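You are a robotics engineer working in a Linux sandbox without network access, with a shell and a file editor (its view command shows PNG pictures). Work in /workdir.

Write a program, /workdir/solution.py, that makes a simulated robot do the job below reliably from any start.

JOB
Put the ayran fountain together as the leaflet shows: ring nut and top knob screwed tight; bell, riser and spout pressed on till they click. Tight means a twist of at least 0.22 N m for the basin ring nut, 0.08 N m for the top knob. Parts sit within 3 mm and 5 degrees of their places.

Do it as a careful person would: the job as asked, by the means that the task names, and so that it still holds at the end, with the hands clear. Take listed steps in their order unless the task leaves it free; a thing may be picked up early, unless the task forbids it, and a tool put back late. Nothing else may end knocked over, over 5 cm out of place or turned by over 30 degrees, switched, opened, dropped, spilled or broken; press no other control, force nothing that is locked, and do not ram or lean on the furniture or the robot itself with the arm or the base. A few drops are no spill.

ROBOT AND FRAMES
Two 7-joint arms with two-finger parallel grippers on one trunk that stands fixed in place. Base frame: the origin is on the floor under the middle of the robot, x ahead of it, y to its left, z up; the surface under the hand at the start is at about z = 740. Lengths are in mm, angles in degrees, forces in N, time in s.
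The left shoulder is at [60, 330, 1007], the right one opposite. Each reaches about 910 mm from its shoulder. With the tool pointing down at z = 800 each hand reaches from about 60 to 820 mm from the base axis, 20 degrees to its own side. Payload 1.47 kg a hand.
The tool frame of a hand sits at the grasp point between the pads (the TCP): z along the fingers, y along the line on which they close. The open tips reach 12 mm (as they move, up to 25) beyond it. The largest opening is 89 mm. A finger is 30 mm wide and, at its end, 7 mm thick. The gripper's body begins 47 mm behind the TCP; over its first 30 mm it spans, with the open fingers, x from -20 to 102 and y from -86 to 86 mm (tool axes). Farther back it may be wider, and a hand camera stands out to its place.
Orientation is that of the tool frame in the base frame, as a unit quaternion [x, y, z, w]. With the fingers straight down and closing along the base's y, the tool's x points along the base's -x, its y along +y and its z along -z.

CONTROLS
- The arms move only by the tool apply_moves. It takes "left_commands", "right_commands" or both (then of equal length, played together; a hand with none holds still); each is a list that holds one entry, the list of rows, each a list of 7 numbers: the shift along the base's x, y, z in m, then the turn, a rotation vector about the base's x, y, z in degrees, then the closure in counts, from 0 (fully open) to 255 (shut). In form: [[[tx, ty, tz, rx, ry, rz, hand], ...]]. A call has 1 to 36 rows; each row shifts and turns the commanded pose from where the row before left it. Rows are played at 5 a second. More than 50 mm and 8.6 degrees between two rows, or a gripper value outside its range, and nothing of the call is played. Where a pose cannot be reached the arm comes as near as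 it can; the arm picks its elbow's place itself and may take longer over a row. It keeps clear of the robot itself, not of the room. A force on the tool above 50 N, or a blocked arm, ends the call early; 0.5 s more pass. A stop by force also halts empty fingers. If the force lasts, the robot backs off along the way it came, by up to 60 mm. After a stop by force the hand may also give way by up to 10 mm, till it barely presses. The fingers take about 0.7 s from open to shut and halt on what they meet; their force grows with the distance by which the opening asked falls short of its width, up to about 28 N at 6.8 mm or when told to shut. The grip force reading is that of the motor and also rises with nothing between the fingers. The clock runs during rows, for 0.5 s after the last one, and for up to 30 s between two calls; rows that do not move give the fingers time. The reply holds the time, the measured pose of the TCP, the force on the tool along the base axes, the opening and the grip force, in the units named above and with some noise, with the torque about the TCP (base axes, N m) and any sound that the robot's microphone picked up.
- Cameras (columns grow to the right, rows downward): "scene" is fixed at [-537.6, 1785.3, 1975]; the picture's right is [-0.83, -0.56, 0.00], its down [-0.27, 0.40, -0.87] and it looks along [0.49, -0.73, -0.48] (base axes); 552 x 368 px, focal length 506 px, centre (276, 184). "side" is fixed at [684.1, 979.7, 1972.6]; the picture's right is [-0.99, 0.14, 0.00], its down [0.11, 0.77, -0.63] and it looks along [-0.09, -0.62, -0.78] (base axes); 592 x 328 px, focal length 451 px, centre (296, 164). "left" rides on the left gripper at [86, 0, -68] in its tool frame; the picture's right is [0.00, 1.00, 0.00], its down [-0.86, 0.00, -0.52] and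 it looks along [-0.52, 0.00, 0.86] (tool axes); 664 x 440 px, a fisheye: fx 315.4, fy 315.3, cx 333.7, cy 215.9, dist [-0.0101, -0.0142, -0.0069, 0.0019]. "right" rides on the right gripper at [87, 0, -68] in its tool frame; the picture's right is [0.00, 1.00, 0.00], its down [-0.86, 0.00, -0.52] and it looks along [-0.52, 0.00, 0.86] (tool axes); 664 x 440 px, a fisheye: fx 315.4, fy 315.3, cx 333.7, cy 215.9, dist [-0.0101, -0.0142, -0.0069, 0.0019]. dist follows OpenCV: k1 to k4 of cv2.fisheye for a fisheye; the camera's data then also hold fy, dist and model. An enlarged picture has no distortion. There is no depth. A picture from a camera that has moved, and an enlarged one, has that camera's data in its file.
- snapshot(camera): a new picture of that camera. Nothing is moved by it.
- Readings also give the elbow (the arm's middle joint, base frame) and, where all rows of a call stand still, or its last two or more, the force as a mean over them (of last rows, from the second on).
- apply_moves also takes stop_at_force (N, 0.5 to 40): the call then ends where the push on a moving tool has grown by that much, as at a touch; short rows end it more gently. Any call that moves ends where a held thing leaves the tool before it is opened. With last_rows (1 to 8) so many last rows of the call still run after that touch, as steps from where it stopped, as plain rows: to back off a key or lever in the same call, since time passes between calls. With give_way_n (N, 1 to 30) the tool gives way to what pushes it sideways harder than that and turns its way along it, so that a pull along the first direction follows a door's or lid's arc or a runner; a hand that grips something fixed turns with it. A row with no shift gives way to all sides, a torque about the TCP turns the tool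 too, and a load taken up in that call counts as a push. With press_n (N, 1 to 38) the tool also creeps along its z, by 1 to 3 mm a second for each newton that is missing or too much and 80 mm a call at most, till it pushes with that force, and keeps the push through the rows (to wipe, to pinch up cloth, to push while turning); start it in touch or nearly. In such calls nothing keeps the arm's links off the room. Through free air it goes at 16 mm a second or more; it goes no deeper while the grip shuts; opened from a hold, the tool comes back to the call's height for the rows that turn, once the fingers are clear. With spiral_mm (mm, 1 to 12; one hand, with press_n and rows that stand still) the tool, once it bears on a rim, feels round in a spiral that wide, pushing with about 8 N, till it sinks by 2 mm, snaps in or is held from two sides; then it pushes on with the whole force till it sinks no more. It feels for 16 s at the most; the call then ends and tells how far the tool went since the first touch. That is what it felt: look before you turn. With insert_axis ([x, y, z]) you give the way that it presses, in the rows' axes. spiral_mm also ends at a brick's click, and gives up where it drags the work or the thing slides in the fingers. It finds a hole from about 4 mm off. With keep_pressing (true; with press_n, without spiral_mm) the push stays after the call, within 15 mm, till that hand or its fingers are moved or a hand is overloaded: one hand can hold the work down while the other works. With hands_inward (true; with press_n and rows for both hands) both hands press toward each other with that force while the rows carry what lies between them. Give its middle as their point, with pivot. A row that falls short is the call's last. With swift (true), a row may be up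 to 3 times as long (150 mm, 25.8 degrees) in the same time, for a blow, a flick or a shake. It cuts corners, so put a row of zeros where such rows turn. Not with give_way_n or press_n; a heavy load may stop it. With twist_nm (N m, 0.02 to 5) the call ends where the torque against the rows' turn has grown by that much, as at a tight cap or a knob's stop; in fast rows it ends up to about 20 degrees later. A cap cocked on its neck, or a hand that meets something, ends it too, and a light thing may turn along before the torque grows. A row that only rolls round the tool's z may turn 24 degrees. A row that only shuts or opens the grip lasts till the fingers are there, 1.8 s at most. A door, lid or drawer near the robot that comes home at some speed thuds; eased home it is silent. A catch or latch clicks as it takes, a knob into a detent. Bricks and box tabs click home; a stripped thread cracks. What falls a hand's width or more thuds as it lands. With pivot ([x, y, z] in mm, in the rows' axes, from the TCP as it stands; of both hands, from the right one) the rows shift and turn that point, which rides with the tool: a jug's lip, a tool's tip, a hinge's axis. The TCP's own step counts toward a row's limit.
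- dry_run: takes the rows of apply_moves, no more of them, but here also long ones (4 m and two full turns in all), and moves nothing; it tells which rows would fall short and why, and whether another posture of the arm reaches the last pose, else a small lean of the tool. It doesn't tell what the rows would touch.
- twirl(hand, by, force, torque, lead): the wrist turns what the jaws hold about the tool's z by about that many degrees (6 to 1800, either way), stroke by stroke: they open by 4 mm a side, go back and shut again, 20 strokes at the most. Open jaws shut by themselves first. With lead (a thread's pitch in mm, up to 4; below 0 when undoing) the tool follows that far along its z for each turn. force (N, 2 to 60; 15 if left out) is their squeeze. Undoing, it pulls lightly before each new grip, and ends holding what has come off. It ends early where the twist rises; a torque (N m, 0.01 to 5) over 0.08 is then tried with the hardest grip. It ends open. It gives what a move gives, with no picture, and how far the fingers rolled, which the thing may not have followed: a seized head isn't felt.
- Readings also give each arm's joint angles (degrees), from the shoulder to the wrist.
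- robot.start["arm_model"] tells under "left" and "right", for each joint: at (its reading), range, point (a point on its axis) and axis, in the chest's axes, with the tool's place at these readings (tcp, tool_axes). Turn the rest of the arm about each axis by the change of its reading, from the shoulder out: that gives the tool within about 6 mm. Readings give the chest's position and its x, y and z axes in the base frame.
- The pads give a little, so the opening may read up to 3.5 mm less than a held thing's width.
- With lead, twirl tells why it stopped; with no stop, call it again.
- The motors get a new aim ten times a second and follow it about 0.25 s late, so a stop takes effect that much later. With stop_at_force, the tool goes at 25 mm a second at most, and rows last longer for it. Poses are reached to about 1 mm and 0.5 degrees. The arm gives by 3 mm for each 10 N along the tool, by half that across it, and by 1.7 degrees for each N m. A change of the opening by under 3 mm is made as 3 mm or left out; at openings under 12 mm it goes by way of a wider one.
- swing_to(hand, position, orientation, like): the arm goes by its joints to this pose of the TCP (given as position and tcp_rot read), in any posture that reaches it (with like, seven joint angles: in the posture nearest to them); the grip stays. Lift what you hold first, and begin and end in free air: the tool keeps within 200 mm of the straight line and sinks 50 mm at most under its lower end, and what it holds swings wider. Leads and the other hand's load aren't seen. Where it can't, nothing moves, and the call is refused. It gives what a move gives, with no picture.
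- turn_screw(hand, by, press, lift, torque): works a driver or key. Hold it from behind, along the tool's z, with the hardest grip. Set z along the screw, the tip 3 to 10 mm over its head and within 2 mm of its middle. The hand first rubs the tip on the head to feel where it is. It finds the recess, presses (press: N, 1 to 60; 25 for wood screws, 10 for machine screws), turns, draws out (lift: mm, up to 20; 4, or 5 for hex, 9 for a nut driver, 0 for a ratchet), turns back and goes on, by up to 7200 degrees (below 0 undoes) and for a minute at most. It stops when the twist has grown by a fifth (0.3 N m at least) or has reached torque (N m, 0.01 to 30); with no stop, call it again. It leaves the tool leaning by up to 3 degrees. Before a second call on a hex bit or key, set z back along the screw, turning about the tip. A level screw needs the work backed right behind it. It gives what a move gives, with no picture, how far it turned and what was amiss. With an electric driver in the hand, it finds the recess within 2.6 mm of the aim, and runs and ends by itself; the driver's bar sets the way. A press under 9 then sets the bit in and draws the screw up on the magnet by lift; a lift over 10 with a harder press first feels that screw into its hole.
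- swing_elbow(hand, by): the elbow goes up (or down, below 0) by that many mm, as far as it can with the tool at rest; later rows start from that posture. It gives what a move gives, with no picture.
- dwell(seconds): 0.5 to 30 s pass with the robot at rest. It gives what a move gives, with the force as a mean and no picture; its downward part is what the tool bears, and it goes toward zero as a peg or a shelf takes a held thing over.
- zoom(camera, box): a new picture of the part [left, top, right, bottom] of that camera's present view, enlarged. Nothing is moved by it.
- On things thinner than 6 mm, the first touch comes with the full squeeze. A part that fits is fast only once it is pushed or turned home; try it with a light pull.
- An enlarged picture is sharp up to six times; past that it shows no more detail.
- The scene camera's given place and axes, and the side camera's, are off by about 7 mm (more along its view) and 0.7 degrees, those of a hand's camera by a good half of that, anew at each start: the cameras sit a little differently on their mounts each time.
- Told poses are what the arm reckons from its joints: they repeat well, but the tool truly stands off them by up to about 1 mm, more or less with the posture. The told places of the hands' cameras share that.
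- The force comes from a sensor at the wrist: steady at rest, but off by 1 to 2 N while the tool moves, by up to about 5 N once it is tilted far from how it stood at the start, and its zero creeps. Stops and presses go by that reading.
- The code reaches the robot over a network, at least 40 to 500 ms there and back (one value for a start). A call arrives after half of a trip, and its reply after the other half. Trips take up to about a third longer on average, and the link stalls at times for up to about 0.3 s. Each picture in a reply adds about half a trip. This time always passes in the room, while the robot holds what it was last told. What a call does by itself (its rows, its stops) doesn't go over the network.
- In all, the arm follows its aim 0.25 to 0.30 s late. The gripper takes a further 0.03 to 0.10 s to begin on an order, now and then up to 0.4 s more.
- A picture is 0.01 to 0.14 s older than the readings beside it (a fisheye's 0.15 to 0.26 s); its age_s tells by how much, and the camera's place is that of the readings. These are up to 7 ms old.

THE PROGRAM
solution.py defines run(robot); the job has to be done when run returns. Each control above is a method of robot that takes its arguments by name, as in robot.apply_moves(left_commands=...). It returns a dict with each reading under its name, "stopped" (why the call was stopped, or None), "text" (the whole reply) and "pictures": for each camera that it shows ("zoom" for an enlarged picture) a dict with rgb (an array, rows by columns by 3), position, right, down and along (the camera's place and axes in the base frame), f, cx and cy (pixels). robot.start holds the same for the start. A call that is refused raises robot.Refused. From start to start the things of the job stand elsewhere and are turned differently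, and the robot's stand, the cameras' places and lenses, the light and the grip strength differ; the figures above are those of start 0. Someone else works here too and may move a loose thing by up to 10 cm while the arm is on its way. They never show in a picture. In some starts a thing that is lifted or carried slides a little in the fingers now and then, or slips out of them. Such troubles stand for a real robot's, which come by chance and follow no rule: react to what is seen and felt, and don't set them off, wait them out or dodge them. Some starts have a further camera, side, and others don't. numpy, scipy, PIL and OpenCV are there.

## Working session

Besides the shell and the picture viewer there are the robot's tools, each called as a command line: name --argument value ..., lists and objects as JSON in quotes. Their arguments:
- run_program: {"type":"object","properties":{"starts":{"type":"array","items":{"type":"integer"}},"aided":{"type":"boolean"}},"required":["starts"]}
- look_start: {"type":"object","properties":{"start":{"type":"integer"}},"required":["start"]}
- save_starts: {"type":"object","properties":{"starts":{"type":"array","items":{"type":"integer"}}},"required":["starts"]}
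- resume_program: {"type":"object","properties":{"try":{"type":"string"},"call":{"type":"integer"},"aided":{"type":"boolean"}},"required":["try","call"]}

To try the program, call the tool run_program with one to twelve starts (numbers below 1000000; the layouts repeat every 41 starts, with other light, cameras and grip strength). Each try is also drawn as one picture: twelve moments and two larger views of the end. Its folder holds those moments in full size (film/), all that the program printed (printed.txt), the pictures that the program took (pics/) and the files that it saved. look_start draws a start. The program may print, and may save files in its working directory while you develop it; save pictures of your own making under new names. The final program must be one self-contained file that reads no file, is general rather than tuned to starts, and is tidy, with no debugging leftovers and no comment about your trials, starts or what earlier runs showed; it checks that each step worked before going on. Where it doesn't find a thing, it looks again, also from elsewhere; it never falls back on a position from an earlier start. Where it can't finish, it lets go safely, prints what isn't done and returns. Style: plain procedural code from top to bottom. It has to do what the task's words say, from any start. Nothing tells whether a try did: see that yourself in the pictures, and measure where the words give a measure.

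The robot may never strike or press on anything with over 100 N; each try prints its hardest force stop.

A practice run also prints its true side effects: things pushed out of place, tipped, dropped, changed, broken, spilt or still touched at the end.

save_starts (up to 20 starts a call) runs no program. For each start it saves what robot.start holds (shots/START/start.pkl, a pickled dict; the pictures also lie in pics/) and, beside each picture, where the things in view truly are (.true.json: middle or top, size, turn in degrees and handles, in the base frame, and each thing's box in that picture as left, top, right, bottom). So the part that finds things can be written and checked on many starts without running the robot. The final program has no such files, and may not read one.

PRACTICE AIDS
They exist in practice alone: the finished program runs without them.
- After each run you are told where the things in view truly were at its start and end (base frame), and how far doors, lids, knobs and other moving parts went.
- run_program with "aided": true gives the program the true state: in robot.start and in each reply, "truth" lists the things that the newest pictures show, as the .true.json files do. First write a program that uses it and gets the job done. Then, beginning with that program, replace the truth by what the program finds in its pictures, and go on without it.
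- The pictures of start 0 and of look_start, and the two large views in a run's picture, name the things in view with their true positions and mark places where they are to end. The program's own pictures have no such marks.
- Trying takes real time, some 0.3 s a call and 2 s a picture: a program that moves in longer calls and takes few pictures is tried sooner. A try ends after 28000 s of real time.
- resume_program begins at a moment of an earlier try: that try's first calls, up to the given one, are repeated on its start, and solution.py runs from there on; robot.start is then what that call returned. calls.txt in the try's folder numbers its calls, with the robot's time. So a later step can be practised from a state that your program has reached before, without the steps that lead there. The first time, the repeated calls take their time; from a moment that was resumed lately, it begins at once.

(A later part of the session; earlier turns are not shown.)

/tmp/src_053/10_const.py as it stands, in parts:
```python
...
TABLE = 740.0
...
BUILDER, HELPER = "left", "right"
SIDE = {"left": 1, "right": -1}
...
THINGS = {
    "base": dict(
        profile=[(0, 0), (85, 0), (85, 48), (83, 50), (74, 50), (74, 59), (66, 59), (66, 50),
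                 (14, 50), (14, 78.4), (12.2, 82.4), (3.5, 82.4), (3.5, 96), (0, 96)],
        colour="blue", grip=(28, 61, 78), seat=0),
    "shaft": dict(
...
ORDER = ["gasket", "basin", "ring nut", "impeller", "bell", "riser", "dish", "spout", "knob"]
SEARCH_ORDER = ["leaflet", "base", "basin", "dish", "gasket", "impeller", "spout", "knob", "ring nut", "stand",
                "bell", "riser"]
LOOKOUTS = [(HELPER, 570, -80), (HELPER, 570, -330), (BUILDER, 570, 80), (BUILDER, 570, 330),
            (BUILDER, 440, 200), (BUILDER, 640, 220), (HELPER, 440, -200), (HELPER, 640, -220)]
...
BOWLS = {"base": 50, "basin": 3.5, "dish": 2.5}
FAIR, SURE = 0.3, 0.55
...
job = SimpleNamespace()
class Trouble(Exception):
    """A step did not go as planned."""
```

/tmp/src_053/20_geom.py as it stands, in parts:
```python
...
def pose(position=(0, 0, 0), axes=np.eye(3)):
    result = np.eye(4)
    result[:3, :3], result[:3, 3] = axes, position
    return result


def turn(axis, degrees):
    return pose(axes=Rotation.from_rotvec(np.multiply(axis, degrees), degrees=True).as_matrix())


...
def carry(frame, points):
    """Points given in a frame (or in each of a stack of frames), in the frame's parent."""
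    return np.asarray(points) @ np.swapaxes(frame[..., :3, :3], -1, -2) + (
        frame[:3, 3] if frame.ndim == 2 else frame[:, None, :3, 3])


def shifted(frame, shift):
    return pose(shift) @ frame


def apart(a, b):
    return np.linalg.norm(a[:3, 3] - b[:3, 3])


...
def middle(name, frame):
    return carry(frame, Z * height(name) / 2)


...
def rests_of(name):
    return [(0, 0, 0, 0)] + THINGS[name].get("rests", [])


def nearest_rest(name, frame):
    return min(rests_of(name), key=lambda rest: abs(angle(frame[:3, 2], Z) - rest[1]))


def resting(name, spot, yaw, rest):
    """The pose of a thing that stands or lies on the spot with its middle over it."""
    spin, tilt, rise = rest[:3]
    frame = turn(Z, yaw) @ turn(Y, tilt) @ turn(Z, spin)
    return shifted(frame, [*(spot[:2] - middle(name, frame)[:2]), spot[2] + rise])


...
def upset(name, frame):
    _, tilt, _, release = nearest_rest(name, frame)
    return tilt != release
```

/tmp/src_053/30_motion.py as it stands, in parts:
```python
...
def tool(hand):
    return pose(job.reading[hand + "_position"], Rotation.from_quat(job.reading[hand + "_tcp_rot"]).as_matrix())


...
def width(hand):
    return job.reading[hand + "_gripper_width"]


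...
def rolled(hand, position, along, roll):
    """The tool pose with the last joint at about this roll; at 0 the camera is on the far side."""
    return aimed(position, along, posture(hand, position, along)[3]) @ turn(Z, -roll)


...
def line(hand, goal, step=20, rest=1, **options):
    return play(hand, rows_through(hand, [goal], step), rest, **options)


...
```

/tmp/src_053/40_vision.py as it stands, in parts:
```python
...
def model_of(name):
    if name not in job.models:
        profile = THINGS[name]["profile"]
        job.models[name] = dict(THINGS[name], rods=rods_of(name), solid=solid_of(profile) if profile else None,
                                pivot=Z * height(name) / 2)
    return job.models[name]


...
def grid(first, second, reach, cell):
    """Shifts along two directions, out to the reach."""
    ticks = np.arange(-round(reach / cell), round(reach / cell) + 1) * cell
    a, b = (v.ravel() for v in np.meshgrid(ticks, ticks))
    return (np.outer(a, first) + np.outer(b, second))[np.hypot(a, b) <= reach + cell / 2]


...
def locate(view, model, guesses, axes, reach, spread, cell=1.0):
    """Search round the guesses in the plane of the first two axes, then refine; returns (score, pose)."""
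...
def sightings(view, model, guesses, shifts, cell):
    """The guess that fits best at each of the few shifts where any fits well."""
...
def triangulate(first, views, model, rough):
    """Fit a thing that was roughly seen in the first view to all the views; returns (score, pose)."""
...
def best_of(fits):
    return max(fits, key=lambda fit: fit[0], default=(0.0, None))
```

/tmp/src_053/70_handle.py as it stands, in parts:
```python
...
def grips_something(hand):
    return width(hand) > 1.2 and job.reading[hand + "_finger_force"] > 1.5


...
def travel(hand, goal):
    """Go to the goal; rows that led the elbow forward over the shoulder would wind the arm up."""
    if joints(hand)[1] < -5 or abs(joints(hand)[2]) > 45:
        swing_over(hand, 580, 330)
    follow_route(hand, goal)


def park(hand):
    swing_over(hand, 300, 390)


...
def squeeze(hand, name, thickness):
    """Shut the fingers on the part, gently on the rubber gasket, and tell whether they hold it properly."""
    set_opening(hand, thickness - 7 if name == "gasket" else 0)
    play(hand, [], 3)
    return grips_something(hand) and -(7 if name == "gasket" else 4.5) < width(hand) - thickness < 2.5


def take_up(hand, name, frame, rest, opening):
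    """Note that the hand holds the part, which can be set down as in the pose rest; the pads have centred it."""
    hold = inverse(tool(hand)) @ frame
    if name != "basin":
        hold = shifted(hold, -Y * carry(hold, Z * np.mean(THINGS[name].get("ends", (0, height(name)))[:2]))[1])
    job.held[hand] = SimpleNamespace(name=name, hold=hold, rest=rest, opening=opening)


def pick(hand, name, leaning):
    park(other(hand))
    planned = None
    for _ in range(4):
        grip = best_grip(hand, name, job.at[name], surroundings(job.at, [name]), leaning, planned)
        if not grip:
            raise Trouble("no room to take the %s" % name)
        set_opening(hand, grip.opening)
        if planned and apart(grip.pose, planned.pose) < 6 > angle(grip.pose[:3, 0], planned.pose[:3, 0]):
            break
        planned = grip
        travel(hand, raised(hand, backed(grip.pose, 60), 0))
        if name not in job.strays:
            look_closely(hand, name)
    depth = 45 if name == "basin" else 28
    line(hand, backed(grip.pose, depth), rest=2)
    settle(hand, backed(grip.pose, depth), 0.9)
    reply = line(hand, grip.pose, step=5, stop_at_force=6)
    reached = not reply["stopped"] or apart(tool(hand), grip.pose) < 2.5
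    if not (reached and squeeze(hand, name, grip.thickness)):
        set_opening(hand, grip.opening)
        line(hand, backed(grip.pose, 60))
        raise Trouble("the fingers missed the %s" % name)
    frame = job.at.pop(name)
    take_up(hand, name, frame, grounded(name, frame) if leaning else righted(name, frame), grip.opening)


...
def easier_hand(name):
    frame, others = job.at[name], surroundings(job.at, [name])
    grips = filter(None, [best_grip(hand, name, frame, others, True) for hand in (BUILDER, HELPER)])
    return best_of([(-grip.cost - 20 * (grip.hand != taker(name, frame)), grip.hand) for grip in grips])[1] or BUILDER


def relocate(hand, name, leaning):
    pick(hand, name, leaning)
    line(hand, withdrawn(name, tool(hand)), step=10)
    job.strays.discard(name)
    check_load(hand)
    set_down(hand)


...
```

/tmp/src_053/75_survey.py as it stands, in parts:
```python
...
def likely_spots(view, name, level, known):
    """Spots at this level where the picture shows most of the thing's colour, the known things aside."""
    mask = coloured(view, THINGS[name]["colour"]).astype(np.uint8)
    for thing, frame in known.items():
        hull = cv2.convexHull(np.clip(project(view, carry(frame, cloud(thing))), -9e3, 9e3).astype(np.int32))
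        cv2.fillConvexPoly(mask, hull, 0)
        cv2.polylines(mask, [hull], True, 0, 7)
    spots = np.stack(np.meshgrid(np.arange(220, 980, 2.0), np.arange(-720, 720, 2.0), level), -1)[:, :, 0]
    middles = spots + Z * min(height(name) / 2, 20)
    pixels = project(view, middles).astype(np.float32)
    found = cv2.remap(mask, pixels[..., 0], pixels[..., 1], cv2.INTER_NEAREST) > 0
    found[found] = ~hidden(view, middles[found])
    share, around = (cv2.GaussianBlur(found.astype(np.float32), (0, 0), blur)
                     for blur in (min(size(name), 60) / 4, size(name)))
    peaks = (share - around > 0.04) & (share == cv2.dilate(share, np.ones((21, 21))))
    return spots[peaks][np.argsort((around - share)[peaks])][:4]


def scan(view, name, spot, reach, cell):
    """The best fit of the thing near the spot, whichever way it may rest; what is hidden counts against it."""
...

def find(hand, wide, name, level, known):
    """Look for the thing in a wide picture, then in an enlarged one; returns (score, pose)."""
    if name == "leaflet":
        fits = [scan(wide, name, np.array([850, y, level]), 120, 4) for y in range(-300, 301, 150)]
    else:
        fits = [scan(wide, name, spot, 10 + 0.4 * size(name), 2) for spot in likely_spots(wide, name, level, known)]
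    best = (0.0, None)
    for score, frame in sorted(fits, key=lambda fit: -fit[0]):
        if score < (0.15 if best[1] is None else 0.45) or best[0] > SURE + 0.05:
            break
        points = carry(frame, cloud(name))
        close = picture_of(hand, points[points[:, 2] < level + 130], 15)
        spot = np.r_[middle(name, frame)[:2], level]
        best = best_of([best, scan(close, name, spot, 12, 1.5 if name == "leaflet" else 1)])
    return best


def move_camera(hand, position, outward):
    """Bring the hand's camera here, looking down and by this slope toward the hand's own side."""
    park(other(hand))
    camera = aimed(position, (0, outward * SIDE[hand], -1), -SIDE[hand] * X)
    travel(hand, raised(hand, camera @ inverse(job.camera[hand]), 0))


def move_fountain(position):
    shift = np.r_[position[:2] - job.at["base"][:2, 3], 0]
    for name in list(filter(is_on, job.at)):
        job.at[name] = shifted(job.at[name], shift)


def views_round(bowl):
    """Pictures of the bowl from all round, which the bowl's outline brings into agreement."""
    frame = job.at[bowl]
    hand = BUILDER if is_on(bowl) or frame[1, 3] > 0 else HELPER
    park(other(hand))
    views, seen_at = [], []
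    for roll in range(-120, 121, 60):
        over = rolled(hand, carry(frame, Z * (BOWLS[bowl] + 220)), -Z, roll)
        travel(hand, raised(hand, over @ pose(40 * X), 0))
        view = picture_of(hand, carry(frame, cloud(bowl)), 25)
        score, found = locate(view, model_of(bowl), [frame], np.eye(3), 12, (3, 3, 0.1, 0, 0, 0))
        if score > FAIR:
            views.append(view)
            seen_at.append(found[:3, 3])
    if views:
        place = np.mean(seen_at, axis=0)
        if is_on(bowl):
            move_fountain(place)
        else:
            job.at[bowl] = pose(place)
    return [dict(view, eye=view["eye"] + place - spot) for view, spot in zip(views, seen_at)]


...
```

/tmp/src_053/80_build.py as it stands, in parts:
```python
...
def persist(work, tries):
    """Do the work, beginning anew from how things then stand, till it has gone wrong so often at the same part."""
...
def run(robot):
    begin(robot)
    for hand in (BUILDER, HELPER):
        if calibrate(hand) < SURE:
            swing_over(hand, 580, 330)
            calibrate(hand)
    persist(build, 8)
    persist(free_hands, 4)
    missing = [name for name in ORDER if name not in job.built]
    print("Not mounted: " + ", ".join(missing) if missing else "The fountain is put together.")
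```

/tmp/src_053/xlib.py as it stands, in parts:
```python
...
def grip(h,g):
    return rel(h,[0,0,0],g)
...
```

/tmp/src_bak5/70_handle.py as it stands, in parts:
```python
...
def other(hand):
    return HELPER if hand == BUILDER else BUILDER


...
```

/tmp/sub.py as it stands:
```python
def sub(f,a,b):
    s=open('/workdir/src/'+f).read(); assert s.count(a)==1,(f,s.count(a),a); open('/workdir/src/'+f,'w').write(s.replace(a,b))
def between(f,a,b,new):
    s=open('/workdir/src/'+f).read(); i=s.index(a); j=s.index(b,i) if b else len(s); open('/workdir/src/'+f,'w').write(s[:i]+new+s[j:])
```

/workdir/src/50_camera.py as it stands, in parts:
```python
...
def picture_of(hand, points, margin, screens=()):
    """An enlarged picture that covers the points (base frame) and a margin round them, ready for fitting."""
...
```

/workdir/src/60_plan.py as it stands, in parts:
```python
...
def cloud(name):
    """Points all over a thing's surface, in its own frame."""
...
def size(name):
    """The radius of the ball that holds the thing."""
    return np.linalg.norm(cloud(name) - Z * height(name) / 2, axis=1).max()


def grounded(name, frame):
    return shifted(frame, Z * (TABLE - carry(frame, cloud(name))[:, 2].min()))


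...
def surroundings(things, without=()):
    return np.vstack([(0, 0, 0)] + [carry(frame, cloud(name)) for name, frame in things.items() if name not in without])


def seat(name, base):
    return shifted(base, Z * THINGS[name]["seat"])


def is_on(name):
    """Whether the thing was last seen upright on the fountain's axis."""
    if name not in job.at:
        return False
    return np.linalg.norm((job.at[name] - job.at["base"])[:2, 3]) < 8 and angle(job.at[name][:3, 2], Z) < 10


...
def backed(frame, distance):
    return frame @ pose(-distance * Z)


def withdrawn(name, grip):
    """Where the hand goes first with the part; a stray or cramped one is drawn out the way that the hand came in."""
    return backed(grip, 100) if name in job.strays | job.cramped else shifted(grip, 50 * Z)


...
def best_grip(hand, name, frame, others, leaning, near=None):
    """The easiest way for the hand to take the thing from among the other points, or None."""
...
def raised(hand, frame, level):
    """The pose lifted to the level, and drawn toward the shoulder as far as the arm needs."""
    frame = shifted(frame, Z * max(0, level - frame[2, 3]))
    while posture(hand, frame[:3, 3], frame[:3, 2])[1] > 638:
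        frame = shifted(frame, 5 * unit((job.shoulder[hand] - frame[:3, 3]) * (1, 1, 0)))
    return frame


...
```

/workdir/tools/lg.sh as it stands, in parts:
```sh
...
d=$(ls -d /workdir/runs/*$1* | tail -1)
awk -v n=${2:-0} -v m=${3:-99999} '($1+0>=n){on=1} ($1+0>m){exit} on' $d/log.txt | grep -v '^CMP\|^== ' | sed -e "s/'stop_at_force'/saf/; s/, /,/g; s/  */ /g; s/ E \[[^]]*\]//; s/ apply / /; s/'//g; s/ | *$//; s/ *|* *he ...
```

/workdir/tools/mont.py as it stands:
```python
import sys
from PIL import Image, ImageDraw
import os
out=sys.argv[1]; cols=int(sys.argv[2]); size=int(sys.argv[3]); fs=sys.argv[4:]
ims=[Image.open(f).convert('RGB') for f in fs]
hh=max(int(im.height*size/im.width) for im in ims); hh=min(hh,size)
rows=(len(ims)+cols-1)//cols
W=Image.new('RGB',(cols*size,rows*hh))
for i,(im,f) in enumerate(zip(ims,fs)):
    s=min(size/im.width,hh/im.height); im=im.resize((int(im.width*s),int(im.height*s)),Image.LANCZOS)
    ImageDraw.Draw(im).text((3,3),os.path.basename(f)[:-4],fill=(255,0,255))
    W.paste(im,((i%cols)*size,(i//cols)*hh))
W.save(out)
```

```bash
cd /workdir; cat > /tmp/e.py <<'E'
exec(open('/tmp/sub.py').read())
between('75_survey.py','def find(hand, wide','def move_camera(','''def find(hand, wide, name, spots):
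    """Look for the thing at these spots of a wide picture, then in enlarged ones; returns the fair fits."""
    reach, coarse, fine = (120, 4, 1.5) if name == "leaflet" else (10 + 0.4 * size(name), 2, 1)
    fits = []
    for score, frame in sorted([scan(wide, name, spot, reach, coarse) for spot in spots], key=lambda fit: -fit[0]):
        if score < (0.45 if fits else 0.15) or any(fit[0] > SURE + 0.05 and not upset(name, fit[1]) for fit in fits):
            break
        points, level = carry(frame, cloud(name)), spots[0][2]
        close = picture_of(hand, points[points[:, 2] < level + 130], 15)
        fits.append(scan(close, name, np.r_[middle(name, frame)[:2], level], 12, fine))
    return [fit for fit in fits if fit[0] > FAIR]


def confirmed(name, fits, earlier):
    """The fits that count; odd lines can pass for an upset part, so that has to be seen from two places."""
    for score, frame in fits:
        alike = [fit for fit in earlier if nearest_rest(name, fit[1]) == nearest_rest(name, frame)
                 and np.linalg.norm(middle(name, fit[1]) - middle(name, frame)) < 8]
        if alike or not upset(name, frame):
            yield best_of([(score, frame), *alike])


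''')
sub('75_survey.py','''    """Spots at this level where the picture shows most of the thing's colour, the known things aside."""
''','''    """Spots at this level where the picture shows most of the thing's colour, the known things aside."""
    if name == "leaflet":
        return np.array([(850, y, level) for y in range(-300, 301, 150)])
''')
s=open('/workdir/src/75_survey.py').read()
s=s[:s.index('def views_round(bowl):')]+'''def views_round(floor, points):
    """Pictures of these points from all round a spot."""
    hand = BUILDER if floor[1] > -40 else HELPER
    park(other(hand))
    for roll in range(-120, 121, 60):
        over = rolled(hand, np.r_[floor[:2], max(floor[2], TABLE + 60) + 220], -Z, roll)
        travel(hand, raised(hand, over @ pose(40 * X), 0))
        yield picture_of(hand, points, 25)


def views_into(bowl):
    """Pictures of the bowl from all round, which the bowl's outline brings into agreement."""
    frame, views, seen_at = job.at[bowl], [], []
    for view in views_round(carry(frame, Z * BOWLS[bowl]), carry(frame, cloud(bowl))):
        score, found = locate(view, model_of(bowl), [frame], np.eye(3), 12, (3, 3, 0.1, 0, 0, 0))
        if score > FAIR:
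            views.append(view)
            seen_at.append(found[:3, 3])
    place = np.mean(seen_at or [frame[:3, 3]], axis=0)
    if is_on(bowl):
        move_fountain(place)
    else:
        job.at[bowl] = pose(place)
    return [dict(view, eye=view["eye"] + place - spot) for view, spot in zip(views, seen_at)]


def find_stray(name, views, floor, reach):
    """Look near a spot for a part that may lie or lean there in any way; returns (score, pose)."""
    model = model_of(name)
    guesses = [resting(name, floor, yaw, rest) for rest in rests_of(name) for yaw in range(0, 360, 12)]
    for yaw, tilt, level, spin in qmc.Halton(4, scramble=False).random(1400 if model["rods"] else 700):
        upward = 1 - tilt * (1 if "reversible" in THINGS[name] else 2)
        frame = turn(Z, 360 * yaw) @ turn(Y, np.degrees(np.arccos(upward))) @ turn(Z, 360 * spin)
        frame = grounded(name, pose(floor) @ frame @ pose(-model["pivot"]))
        guesses.append(shifted(frame, Z * (floor[2] - TABLE + size(name) * level ** 2)))
    if np.linalg.norm((floor - job.at["base"][:3, 3])[:2]) < 8:
        guesses += [seat(name, job.at["base"]) @ pose(rise * Z) @ turn(Z, yaw)
                    for rise in (2, 10) for yaw in range(0, 180, 15)]
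    return best_of([triangulate(view, views, model, rough)
                    for view in views for rough in sightings(view, model, guesses, grid(X, Y, reach, 2.5), 2.5)])


def stray_fits(name, hints):
    """Fits of a missing part in whatever it may have fallen into, then where the most hints of it agree."""
    for bowl, floor in BOWLS.items():
        if bowl in job.at and bowl != name and (bowl != "base" or "basin" not in job.built):
            views = views_into(bowl)
            yield find_stray(name, views, carry(job.at[bowl], Z * floor), 0.8 * size(bowl))
    hints = np.reshape(hints, (-1, 3))
    hints = hints[((hints[:, :2] > job.zone[0] - 100) & (hints[:, :2] < job.zone[1] + 100)).all(1)]
    for _ in range(3):
        group = max(np.linalg.norm(hints[:, None] - hints, axis=2) < 20, key=sum, default=[])
        if sum(group) >= 2:
            spot, hints = hints[group].mean(0), hints[~group]
            views = list(views_round(spot, spot + grid(X, Y, size(name) + 30, 10) + Z * size(name) / 2))
            yield find_stray(name, views, spot, 20 + 0.5 * size(name))


def look_about(names, anchor):
    """Look for these things from one place after another; returns their best fits, and hints of where they are."""
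    found, seen, hints = ({name: nothing for name in names} for nothing in ((0.0, None), [], []))
    for hand, x, y in LOOKOUTS:
        wanted = [name for name in names if found[name][0] <= SURE]
        if not wanted:
            break
        move_camera(hand, (x, y, 1160), 0.27)
        corners = [(x + dx, y + SIDE[hand] * dy, TABLE) for dx, dy in ((-350, 0), (380, 0), (0, -270), (0, 330))]
        wide = picture_of(hand, corners, 0)
        for name in wanted:
            known = {thing: frame for thing, (score, frame) in found.items() if score > SURE}
            spots = likely_spots(wide, name, TABLE + THINGS[name]["seat"] if name == anchor else TABLE, known)
            fits = find(hand, wide, name, spots)
            found[name] = best_of([found[name], *confirmed(name, fits, seen[name])])
            seen[name] = seen[name] + fits
            hints[name] = [*hints[name], *spots, *((*middle(name, frame)[:2], TABLE) for _, frame in fits)]
    return found, hints


def survey():
    """Find the fountain and all that lies about."""
    anchor = "basin" if "basin" in job.built else "base"
    fountain = {name: frame for name, frame in job.at.items() if is_on(name)} or {"base": pose(TABLE * Z)}
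    found, hints = look_about([name for name in SEARCH_ORDER if name == anchor or name not in fountain], anchor)
    if found[anchor][1] is None:
        raise Trouble("the %s is nowhere to be seen" % anchor)
    job.at = {name: frame for name, (_, frame) in found.items() if frame is not None} | fountain
    move_fountain(found[anchor][1][:3, 3])
    if job.zone is None:
        places = np.array([frame[:2, 3] for frame in job.at.values()])
        job.zone = np.array([places.min(0) - 40, places.max(0) + 40])
    job.strays, job.cramped = set(), set()
    for name in ORDER:
        if name in found and name != anchor and found[name][0] <= SURE:
            for score, frame in stray_fits(name, hints[name]):
                if score > max(found[name][0], FAIR + 0.15):
                    found[name], job.at[name] = (score, frame), frame
                    job.strays |= set() if is_on(name) else {name}
                if score > SURE:
                    break


'''
open('/workdir/src/75_survey.py','w').write(s)
sub('60_plan.py','''def withdrawn(name, grip):
    """Where the hand goes first with the part; a stray or cramped one is drawn out the way that the hand came in."""
    return backed(grip, 100) if name in job.strays | job.cramped else shifted(grip, 50 * Z)''','''def awkward(name):
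    return name in job.strays or name in job.cramped


def withdrawn(name, grip):
    """Where the hand goes first with the part; an awkward one is drawn out the way that the hand came in."""
    return backed(grip, 100) if awkward(name) else shifted(grip, 50 * Z)''')
sub('70_handle.py','''    return grips_something(hand) and -(7 if name == "gasket" else 4.5) < width(hand) - thickness < 2.5
''','''    as_planned = -(7 if name == "gasket" else 4.5) < width(hand) - thickness < 2.5
    return grips_something(hand) and (as_planned or name in job.cramped)
''')
sub('70_handle.py','''    if name != "basin":
        hold = shifted(hold''','''    if name != "basin" and name not in job.cramped:
        hold = shifted(hold''')
sub('70_handle.py','''    planned = None
    for _ in range(4):''','''    planned, standoff = None, 100 if awkward(name) else 60
    for _ in range(4):''')
sub('70_handle.py','travel(hand, raised(hand, backed(grip.pose, 60), 0))','travel(hand, raised(hand, backed(grip.pose, standoff), 0))')
sub('70_handle.py','''        line(hand, backed(grip.pose, 60))
''','''        line(hand, backed(grip.pose, standoff))
''')
sub('70_handle.py','''    reached = not reply["stopped"] or apart(tool(hand), grip.pose) < 2.5
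''','''    reached = not reply["stopped"] or apart(tool(hand), grip.pose) < (5 if name in job.cramped else 2.5)
''')
sub('70_handle.py','''    frame, others = job.at[name], surroundings(job.at, [name])
    grips = filter(None, [best_grip(hand, name, frame, others, True) for hand in (BUILDER, HELPER)])
''','''    """The hand that can better move the thing, which is cramped if neither has room for a proper grip."""
    frame, others = job.at[name], surroundings(job.at, [name])
    grips = [grip for hand in (BUILDER, HELPER) if (grip := best_grip(hand, name, frame, others, True))]
    if not grips and name in ORDER and name not in job.cramped:
        job.cramped.add(name)
        return easier_hand(name)
''')
sub('70_handle.py','''    job.strays.discard(name)
''','''    job.strays.discard(name)
    job.cramped.discard(name)
''')
sub('80_build.py','persist(build, 8)','persist(build, 14)')
E
python3 /tmp/e.py; tools/b.sh; python3 tools/unused.py; grep -n "^def grid" -A6 src/20_geom.py src/40_vision.py; grep -n "^!!" runs/053_start120/log.txt | head -5; grep -n "^!!" runs/053_start107/log.txt; grep -n "checkpoint survey" runs/053_start1{20,13}/log.txt | head -8
```

```text
long [946] lines 1818
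src/40_vision.py:141:def grid(first, second, reach, cell):
src/40_vision.py-142-    """Shifts along two directions, out to the reach."""
src/40_vision.py-143-    ticks = np.arange(-round(reach / cell), round(reach / cell) + 1) * cell
src/40_vision.py-144-    a, b = (v.ravel() for v in np.meshgrid(ticks, ticks))
src/40_vision.py-145-    return (np.outer(a, first) + np.outer(b, second))[np.hypot(a, b) <= reach + cell / 2]
src/40_vision.py-146-
src/40_vision.py-147-
146:!! pick Trouble the dish is not as it was
640:!! hand_over Trouble the knob slipped out of the fingers
717:!! set_on Trouble the knob slipped out of the fingers
825:!! pick Trouble no room to take the knob
944:!! pick Trouble no room to take the knob
161:!! set_down Trouble the gasket slipped out of the fingers
333:!! pick Trouble the fingers missed the knob
584:!! set_on Trouble the ring nut slipped out of the fingers
843:!! set_on Trouble the impeller does not go on
1004:!! set_on Trouble the impeller is not where it was
runs/053_start120/log.txt:9:== checkpoint survey__6 call 6
runs/053_start120/log.txt:153:== checkpoint survey__54 call 54
runs/053_start120/log.txt:647:== checkpoint survey__373 call 373
runs/053_start120/log.txt:724:== checkpoint survey__412 call 412
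runs/053_start120/log.txt:830:== checkpoint survey__446 call 446
runs/053_start120/log.txt:949:== checkpoint survey__481 call 481
runs/053_start120/log.txt:1068:== checkpoint survey__516 call 516
runs/053_start120/log.txt:1174:== checkpoint survey__550 call 550
```

```bash
cd /workdir; sed -n 318,334p runs/053_start107/log.txt | sed -e "s/'stop_at_force'/saf/; s/, /,/g; s/  */ /g; s/ E \[[^]]*\]//; s/ apply / /; s/'//g; s/| head pan,tilt: [^]]*\]//" | cut -c1-200; echo; sed -n 772,843p runs/053_start107/log.txt | sed -e "s/'stop_at_force'/saf/; s/, /,/g; s/  */ /g; s/ E \[[^]]*\]//; s/ J \[[^]]*\]//; s/ apply / /; s/'//g; s/| head pan,tilt: [^]]*\]//" | cut -c1-170 | grep -v " l [0-9] " 
```

```text
92 t218 r 1 [411.2,37.5,775.6] F [0.6,-0.6,-0.3] T [0.08,0.08,0.02] w 44.8 g 0.1 J [22,27,25,119,-18,38,-46] 
93 t221 r 8 [410.7,38.1,840.7] F [0.8,-0.3,0.1] T [0.03,0.11,0.01] w 44.8 g 0.1 J [20,19,28,118,-13,46,-49] 
>> relocate right knob True call 93
>> pick right knob True call 93
94 t222 r 1 [410.6,38.0,840.6] F [0.4,-0.2,-0.2] T [0.03,0.05,0.01] w 42.2 g 0.1 J [20,19,28,118,-13,46,-49] 
95 t229 r 30 [585.7,-10.0,827.0] F [0.7,-0.1,-0.6] T [0.01,0.09,0.01] w 42.2 g 0.1 J [28,36,4,90,-3,54,51] 
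96 FIT look_closely [knob] 0.81 at [590.9 -12.9 751. ] moved [-0.4 -1.5 -0.2] [-0. -0. -0.2]
97 t231 r 1 [585.7,-10.0,827.1] F [0.6,-0.3,-0.6] T [0.04,0.08,0.01] w 42.2 g 0.0 J [28,36,4,90,-3,54,51] 
98 t232 r 4 [585.2,-10.1,796.0] F [0.3,-0.4,-0.4] T [0.06,0.04,0.01] w 42.2 g 0.0 J [28,39,4,90,-3,51,51] 
99 t234 r 3 [585.2,-11.3,796.1] F [0.2,-0.5,-0.3] T [0.07,0.03,0.02] w 42.2 g 0.0 J [28,39,4,90,-3,51,51] 
100 t236 r {saf: 6} 7 [584.9,-11.1,766.7] F [0.2,-0.7,0.0] T [0.11,0.03,0.02] w 42.2 g 0.0 J [28,42,3,91,-3,47,51] 
101 t237 r 1 [585.0,-11.2,766.7] F [0.3,-0.5,0.0] T [0.08,0.04,0.02] w 0.0 g 19.2 J [28,42,3,91,-3,47,51] 
102 t238 r 3 [585.0,-11.2,766.7] F [0.4,-0.6,-0.2] T [0.1,0.06,0.01] w 0.0 g 19.2 J [28,42,3,91,-3,47,51] 
103 t240 r 1 [585.0,-11.2,766.7] F [0.4,-0.6,0.0] T [0.1,0.06,0.01] w 42.5 g 0.2 J [28,42,3,91,-3,47,51] 
104 t241 r 5 [585.1,-11.3,827.5] F [0.6,-0.9,-0.5] T [0.12,0.08,0.01] w 42.5 g 0.1 J [28,36,4,90,-2,54,51] 
!! pick Trouble the fingers missed the knob
>> free_hands call 104

274 t763 l {saf: 6} 7 [459.6,509.5,775.6] F [0.1,-0.2,-0.1] T [0.0,0.01,0.01] w 37.7 g 0.0 
>> set_on impeller call 277
278 t773 l 25 [539.2,174.0,910.1] F [0.0,0.0,-0.3] T [-0.02,-0.03,0.01] w 15.9 g 28.4 
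279 FIT look_in_hand [impeller] 0.39 at [539.2 174. 874. ] moved [-0.2 0.1 0.1] [ 0.1 0.1 -0. ]
279 FIT look_in_hand [impeller] 0.40 at [539.1 174.2 873.8] moved [-0.4 0. 0.3] [ 0.2 -0. -0.2]
280 FIT look_at_host [base] 0.68 at [551.1 151.4 739.4] moved [-0.4 -0.5 -0.6] [-0. -0. 0.]
282 t778 l {saf: 5} 7 [550.8,151.4,876.0] F [0.3,-0.1,-0.2] T [0.0,0.03,0.02] w 15.9 g 28.8 
>> lower impeller call 282
283 t781 l {saf: 5} 15 [551.2,151.3,869.8] F [-0.1,0.2,-0.3] T [-0.01,0.0,0.0] w 15.9 g 28.3  / stopped in row 8 (left hand): TOUCH
ABOVE 11.2
284 t783 l {press_n: 8,give_way_n: 1.5} 8 [551.0,151.1,868.8] F [-2.2,0.7,8.8] T [0.0,0.11,-0.01] w 15.9 g 27.5 
285 t784 swing l {to: [551.0,151.1,868.8]} [550.9,151.1,868.8] F [0.2,0.2,-0.2] T [-0.03,0.03,0.01] w 15.9 g 27.4 
>> lower impeller call 285
286 t785 l {saf: 5} 10 [550.9,151.1,868.8] F [0.1,-0.1,0.0] T [0.01,0.02,0.01] w 15.9 g 27.9  / stopped in row 4 (left hand): TOUCH
ABOVE 10.2
289 FIT look_in_hand [impeller] 0.25 at [540.5 174. 874.3] moved [-0.5 0. -0.1] [-0.6 -0.9 -0.5]
289 FIT look_in_hand [impeller] 0.39 at [540.3 174.2 874.4] moved [-0.7 0.1 -0.2] [-0.4 -3.2 -0.2]
290 FIT look_at_host [base] 0.67 at [551.5 151.5 739.6] moved [ 0.4 0.1 -0.4] [-0. -0. 0.]
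292 t794 l {saf: 5} 7 [550.3,153.0,875.1] F [0.1,0.0,-0.5] T [-0.03,-0.01,0.0] w 15.9 g 28.0 
>> lower impeller call 293
294 t797 l {saf: 5} 15 [550.9,152.9,869.2] F [-0.2,0.1,-0.3] T [-0.01,0.01,0.01] w 15.9 g 27.8  / stopped in row 8 (left hand): TOUCH
ABOVE 10.8
295 t803 l {press_n: 8,spiral_mm: 3} 8 [548.1,153.5,869.0] F [0.5,-0.1,0.1] T [-0.02,-0.02,0.0] w 15.9 g 28.1 | the left tool went since the first touch: [-2.8,0.7,-0.3] 
296 t804 swing l {to: [548.1,153.5,869.0]} [548.2,153.5,868.9] F [0.3,0.3,0.0] T [0.01,0.01,0.01] w 15.9 g 28.2 
>> lower impeller call 296
297 t805 l {saf: 5} 10 [548.5,153.6,868.7] F [0.4,0.0,0.1] T [0.0,0.0,0.0] w 15.9 g 27.9  / stopped in row 4 (left hand): TOUCH
ABOVE 10.3
300 FIT look_in_hand [impeller] 0.28 at [540.5 174.4 872.4] moved [ 0.4 -0.4 0.1] [-0.4 0.2 -0.2]
300 FIT look_in_hand [impeller] 0.40 at [540.5 174.2 872.5] moved [ 0.5 -0.3 0. ] [ 1.3 2.6 -0.1]
301 FIT look_at_host [base] 0.67 at [551.3 151.4 739.4] moved [-0.2 -0.1 -0.6] [-0. -0. 0.]
303 t814 l {saf: 5} 7 [551.5,152.1,875.7] F [0.1,0.0,-0.3] T [-0.03,0.0,0.01] w 15.9 g 27.9 
>> lower impeller call 303
304 t816 l {saf: 5} 14 [551.7,152.3,869.3] F [0.0,0.2,-0.1] T [0.0,0.04,0.01] w 15.9 g 27.9  / stopped in row 8 (left hand): TOUCH
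ABOVE 10.9
305 t818 l {press_n: 8,give_way_n: 1.5} 8 [551.2,152.4,868.8] F [-2.0,0.3,7.3] T [0.02,0.1,0.0] w 15.9 g 27.9 
306 t819 swing l {to: [551.2,152.4,868.8]} [551.2,152.3,868.9] F [0.0,0.2,0.1] T [-0.04,0.01,0.01] w 15.9 g 27.9 
>> lower impeller call 306
307 t821 l {saf: 5} 10 [551.2,152.4,868.8] F [-0.1,0.2,0.0] T [-0.04,0.01,0.0] w 15.9 g 28.5  / stopped in row 4 (left hand): TOUCH
ABOVE 10.4
310 FIT look_in_hand [impeller] 0.39 at [539.9 173.2 873.4] moved [ 0. 0. -0.1] [-0.1 -0.3 0.1]
310 FIT look_in_hand [impeller] 0.39 at [539.9 173.2 873.4] moved [ 0. 0. -0.2] [-0.1 -0.4 0. ]
311 FIT look_at_host [base] 0.66 at [551.1 151.5 739.4] moved [-0.2 0. -0.6] [-0. -0. 0.]
313 t829 l {saf: 5} 7 [550.8,151.2,876.0] F [-0.1,0.1,-0.3] T [-0.04,-0.03,0.01] w 15.9 g 28.3 
>> lower impeller call 317
318 t836 l {saf: 5} 15 [551.2,151.9,869.6] F [-0.2,0.4,-0.3] T [-0.04,0.02,0.0] w 15.9 g 28.0  / stopped in row 8 (left hand): TOUCH
ABOVE 11.3
319 t848 l {press_n: 8,spiral_mm: 3} 8 [548.7,152.2,868.8] F [0.5,0.1,-0.3] T [-0.02,0.01,0.0] w 15.9 g 27.7 | the left tool went since the first touch: [-2.6,0.4,-0.5] /
320 t848 swing l {to: [548.7,152.2,868.8]} [548.8,152.3,868.7] F [0.4,0.1,-0.2] T [-0.01,0.0,0.0] w 15.9 g 28.0 
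>> lower impeller call 320
321 t850 l {saf: 5} 10 [549.7,152.2,868.2] F [2.0,0.4,0.4] T [-0.01,-0.06,0.0] w 15.9 g 27.7  / stopped in row 5 (left hand): TOUCH
ABOVE 9.9
!! set_on Trouble the impeller does not go on
```

```bash
cd /workdir; grep -n "impeller\|shaft\|SHAFT" runs/053_start107/log.txt | grep -v "scan.* 0\.[0-2]" | cut -c1-130 | head -50; cd runs/053_start107; ls o_26[0-9]_* o_27[0-9]_* | tr '\n' ' '
```

```text
113:34 FIT scan ['impeller'] 0.82 at [463.2 506.8 739.8] moved [ 0.3  0.7 -0.2] [ -0.   -0.  -21.8]
126:34 FIT scan ['impeller'] 0.40 at [463.5 505.9 758. ] moved [ 0.7 -0.2 -0. ] [-0.   0.  21.7]
139:CMP impeller [463. 507. 740.] yaw 21.4 None
264:75 FIT scan ['impeller'] 0.81 at [462.7 506.3 739.8] moved [-0.1  0.5 -0.2] [ -0.   -0.  -21.8]
277:75 FIT scan ['impeller'] 0.36 at [462.8 506.  758. ] moved [-0.   0.3 -0. ] [-0.  -0.  22.4]
290:CMP impeller [463. 506. 740.] yaw 21.4 None
450:136 FIT scan ['impeller'] 0.80 at [462.5 504.9 739.9] moved [-0.4  0.7 -0.1] [ -0.   -0.  -21.6]
463:136 FIT scan ['impeller'] 0.36 at [462.7 504.  758. ] moved [-0.2 -0.2 -0. ] [-0.   0.  20.4]
476:CMP impeller [463. 505. 740.] yaw 21.6 None
715:CMP impeller [462. 506. 740.] yaw 21.4 None
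761:>> mount impeller call 266
762:== checkpoint mount_impeller_266 call 266
763:>> look_at_shaft call 266
765:268 FIT look_at_shaft ['shaft'] 0.65 at [551.8 151.5 740. ] moved [ 0.3 -0.3  0. ] [ 0.   0.  26.5]
766:SHAFT yaw 26.5
767:>> pick left impeller False call 268
770:271 FIT look_closely ['impeller'] 0.71 at [460.  509.3 738.9] moved [-1.8  3.5 -0.9] [-0. -0. -0.]
777:>> set_on impeller call 277
779:279 FIT look_in_hand ['impeller'] 0.39 at [539.2 174.  874. ] moved [-0.2  0.1  0.1] [ 0.1  0.1 -0. ]
780:279 FIT look_in_hand ['impeller'] 0.40 at [539.1 174.2 873.8] moved [-0.4  0.   0.3] [ 0.2 -0.  -0.2]
784:>> lower impeller call 282
789:>> lower impeller call 285
794:289 FIT look_in_hand ['impeller'] 0.25 at [540.5 174.  874.3] moved [-0.5  0.  -0.1] [-0.6 -0.9 -0.5]
795:289 FIT look_in_hand ['impeller'] 0.39 at [540.3 174.2 874.4] moved [-0.7  0.1 -0.2] [-0.4 -3.2 -0.2]
800:>> lower impeller call 293
805:>> lower impeller call 296
810:300 FIT look_in_hand ['impeller'] 0.28 at [540.5 174.4 872.4] moved [ 0.4 -0.4  0.1] [-0.4  0.2 -0.2]
811:300 FIT look_in_hand ['impeller'] 0.40 at [540.5 174.2 872.5] moved [ 0.5 -0.3  0. ] [ 1.3  2.6 -0.1]
815:>> lower impeller call 303
820:>> lower impeller call 306
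825:310 FIT look_in_hand ['impeller'] 0.39 at [539.9 173.2 873.4] moved [ 0.   0.  -0.1] [-0.1 -0.3  0.1]
826:310 FIT look_in_hand ['impeller'] 0.39 at [539.9 173.2 873.4] moved [ 0.   0.  -0.2] [-0.1 -0.4  0. ]
834:>> lower impeller call 317
839:>> lower impeller call 320
843:!! set_on Trouble the impeller does not go on
847:324 FIT look_in_hand ['impeller'] 0.31 at [573.9 445.8 780.5] moved [-0.5  0.1 -0.5] [-0.6 -0.2  0.3]
848:324 FIT look_in_hand ['impeller'] 0.29 at [573.8 445.7 779.3] moved [-0.8  0.2  0.7] [-0.8  6.4 -0.3]
925:351 FIT scan ['impeller'] 0.31 at [576.2 429.3 754.4] moved [-1.2 -4.5 -0. ] [ 0.  -0.  -6.2]
936:351 FIT scan ['impeller'] 0.39 at [576.7 435.5 758. ] moved [-0.  -7.3 -0. ] [-0.   0.  43.7]
940:CMP impeller [577. 444. 740.] yaw 41.9 None
952:>> mount impeller call 351
953:== checkpoint mount_impeller_351 call 351
954:>> look_at_shaft call 351
956:353 FIT look_at_shaft ['shaft'] 0.66 at [551.7 151.6 739.9] moved [ 1.7  0.3 -0.1] [-0.   0.   1.6]
957:SHAFT yaw 28.1
958:>> pick left impeller False call 353
961:356 FIT look_closely ['impeller'] 0.70 at [575.  445.6 739. ] moved [-1.9  2.  -0.9] [ 0.  -0.  -0.1]
968:>> set_on impeller call 362
970:364 FIT look_in_hand ['impeller'] 0.75 at [524.2 152.4 872.9] moved [-0.5 -0.   0.5] [ 0.2 -0.2  0.7]
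971:364 FIT look_in_hand ['impeller'] 0.74 at [524.1 152.4 872.7] moved [-0.6 -0.1  0.7] [ 0.2 -0.1  0.7]
o_266_490.jpg o_268_491.jpg o_271_492.jpg o_279_493.jpg o_279_494.jpg 
```

```bash
cd /workdir/runs/053_start107; sed -n 968,1006p log.txt | sed -e "s/'stop_at_force'/saf/; s/, /,/g; s/  */ /g; s/ E \[[^]]*\]//; s/ J \[[^]]*\]//; s/ apply / /; s/'//g; s/| head pan,tilt: [^]]*\]//" | cut -c1-150 | grep -v " l [0-9] "; python3 /workdir/tools/mont.py /tmp/m.png 3 440 o_268_491.jpg o_271_492.jpg o_279_493.jpg $(ls o_353_* | head -1) $(ls o_364_* | head -1) $(ls o_300_* | tail -1)
```

```text
>> set_on impeller call 362
363 t962 l 23 [524.6,152.2,909.5] F [0.1,0.1,-0.3] T [-0.02,0.0,0.0] w 16.3 g 27.8 
364 FIT look_in_hand [impeller] 0.75 at [524.2 152.4 872.9] moved [-0.5 -0. 0.5] [ 0.2 -0.2 0.7]
364 FIT look_in_hand [impeller] 0.74 at [524.1 152.4 872.7] moved [-0.6 -0.1 0.7] [ 0.2 -0.1 0.7]
365 FIT look_at_host [base] 0.71 at [551. 152. 739.2] moved [ 1. 0.6 -0.8] [ 0. -0. 0.]
367 t967 l {saf: 5} 7 [551.1,151.6,876.8] F [0.2,-0.1,-0.2] T [0.0,0.0,0.0] w 16.3 g 27.5 
>> lower impeller call 367
368 t970 l {saf: 5} 15 [551.4,151.8,868.7] F [0.3,0.3,-0.3] T [-0.04,0.05,0.0] w 16.3 g 27.9  / stopped in row 9 (left hand): TOUCH
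ABOVE 9.6
369 t972 l {press_n: 8,give_way_n: 1.5} 8 [551.7,151.5,857.9] F [-0.3,1.2,5.0] T [0.03,0.01,0.02] w 15.9 g 28.3 
370 t973 swing l {to: [551.7,151.5,857.9]} [551.6,151.5,857.9] F [1.0,0.2,-0.2] T [-0.04,0.02,0.0] w 15.9 g 27.6 
>> lower impeller call 370
371 t974 l {saf: 5} 3 [551.6,151.5,857.9] F [0.4,0.2,-0.2] T [-0.02,0.04,0.01] w 15.9 g 27.4 
ABOVE -1.2
>> check_seat impeller call 373
374 FIT check_seat [impeller] 0.47 at [551.3 152.1 821.5] moved [ 0.3 0.1 -10. ] [ 0.3 -0.5 -0.2]
>> mount bell call 374
== checkpoint mount_bell_374 call 374
>> pick left bell False call 374
376 t984 l 15 [546.8,-123.5,872.6] F [0.3,-0.1,-0.4] T [0.0,0.03,0.0] w 45.9 g 0.0 
377 FIT look_closely [bell] 0.72 at [ 545.6 -124. 739.4] moved [-0.9 -0.7 -0.5] [-0. -0. 0.]
380 t989 l {saf: 6} 7 [545.2,-123.5,812.3] F [0.2,0.2,-0.4] T [-0.05,0.01,-0.01] w 45.9 g 0.0 
>> set_on bell call 383
384 t999 l 23 [526.8,159.5,950.8] F [0.1,0.4,-0.7] T [-0.08,0.0,0.0] w 25.2 g 28.1 
385 FIT look_in_hand [bell] 0.72 at [527.1 159.8 877.9] moved [ 0. -0.1 0.3] [ 0. 0.1 -0. ]
385 FIT look_in_hand [bell] 0.73 at [527.1 159.8 877.9] moved [ 0. -0. 0.3] [0. 0.1 0. ]
386 FIT look_at_host [impeller] 0.30 at [551.6 151.7 821.8] moved [ 0.5 -0.3 -0.7] [ 0. -0. -0.2]
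!! set_on Trouble the impeller is not where it was
>> free_hands call 386
>> set_down left call 386
```

View /tmp/m.png

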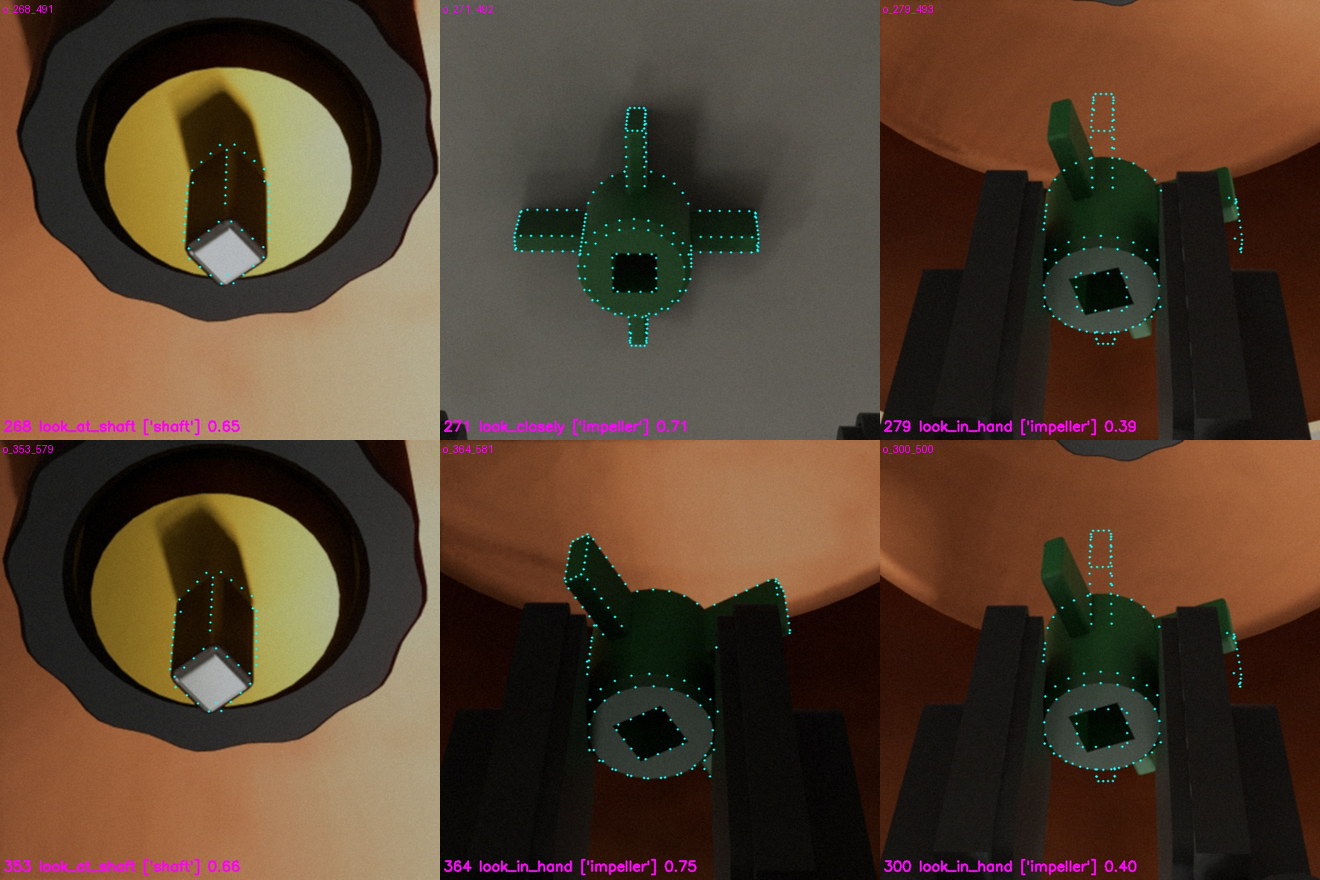

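```bash
cd /workdir; grep -n "def locate" -A22 src/40_vision.py; grep -n "spins" src/[2-9]*.py | cut -c1-160; grep -h "look_at_host \['impeller'\]\|check_seat \['impeller'\]\|look_in_hand \['impeller'\]" runs/05[13]_*/log.txt | awk '{print $3,$5}' | sort | awk '{a[$1]=a[$1]" "$2} END{for(k in a) print k,a[k]}' | cut -c1-400; cd runs/053_start107; grep -n "look_at_host \['imp" log.txt | cut -c1-100;  python3 /workdir/tools/mont.py /tmp/m.png 2 520 $(ls o_374_* | head -1) $(ls o_386_* | head -1)
```

```text
212:def locate(view, model, guesses, axes, reach, spread, cell=1.0):
213-    """Search round the guesses in the plane of the first two axes, then refine; returns (score, pose)."""
214-    first, second = axes.T[:2]
215-    spins = [turn(Z, degrees) for degrees in model.get("spins", [0])]
216-    fits = []
217-    for _, rough in search(view, model, guesses, grid(first, second, reach, cell), cell)[:3]:
218-        nearby = grid(first, second, 4 * cell, cell / 2)
219-        for _, fine in search(view, model, [rough @ spin for spin in spins], nearby, cell / 2)[:1]:
220-            score, fit = refine(view, model, fine, axes, spread, cell)
221-            fits.append((score, aimed(fit[:3, 3], fit[:3, 2], rough[:3, 0]) if "lobes" in model else fit))
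222-    return best_of(fits)
223-
224-
225-def sightings(view, model, guesses, shifts, cell):
226-    """The guess that fits best at each of the few shifts where any fits well."""
227-    blur = 0.6 * cell * scale_at(view, carry(guesses[0], model["pivot"]))
228-    scores = np.zeros((len(guesses), len(shifts)))
229-    for guess, row in zip(guesses, scores):
230-        points, tangents = outline(view, model, guess)
231-        if len(points) > 20:
232-            some = slice(None, None, len(points) // 100 + 1)
233-            row[:] = match(view, points[some], tangents[some], shifts, blur)
234-    for _ in range(4):
src/40_vision.py:215:    spins = [turn(Z, degrees) for degrees in model.get("spins", [0])]
src/40_vision.py:219:        for _, fine in search(view, model, [rough @ spin for spin in spins], nearby, cell / 2)[:1]:
look_at_host  0.30 0.32 0.55 0.68 0.68 0.69 0.69 0.70 0.74 0.76 0.76 0.77 0.77 0.77 0.77 0.78 0.79 0.80 0.81 0.81 0.81 0.82 0.83
check_seat  0.44 0.47 0.67 0.71 0.77 0.78 0.80 0.80 0.82 0.82 0.84 0.85 0.86 0.87 0.87 0.88 0.88 0.88 0.89 0.90 0.90 0.91 0.91
look_in_hand  0.25 0.28 0.29 0.31 0.39 0.39 0.39 0.39 0.40 0.40 0.72 0.73 0.74 0.74 0.74 0.74 0.74 0.75 0.75 0.75 0.75 0.75 0.75 0.76 0.76 0.76 0.77 0.77 0.77 0.77 0.78 0.78 0.78 0.78 0.78 0.78 0.78 0.79 0.79 0.79 0.79 0.79 0.79 0.79 0.80 0.80 0.80 0.80 0.80 0.81 0.81 0.82 0.82 0.82 0.82 0.82 0.83 0.83 0.84 0.84 0.84 0.84 0.84 0.85
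1003:386 FIT look_at_host ['impeller'] 0.30 at [551.6 151.7 821.8] moved [ 0.5 -0.3 -0.7] [ 0.  -0. 
1143:428 FIT look_at_host ['impeller'] 0.32 at [551.5 151.9 821.9] moved [ 2.   1.3 -0.6] [ 0.   0. 
```

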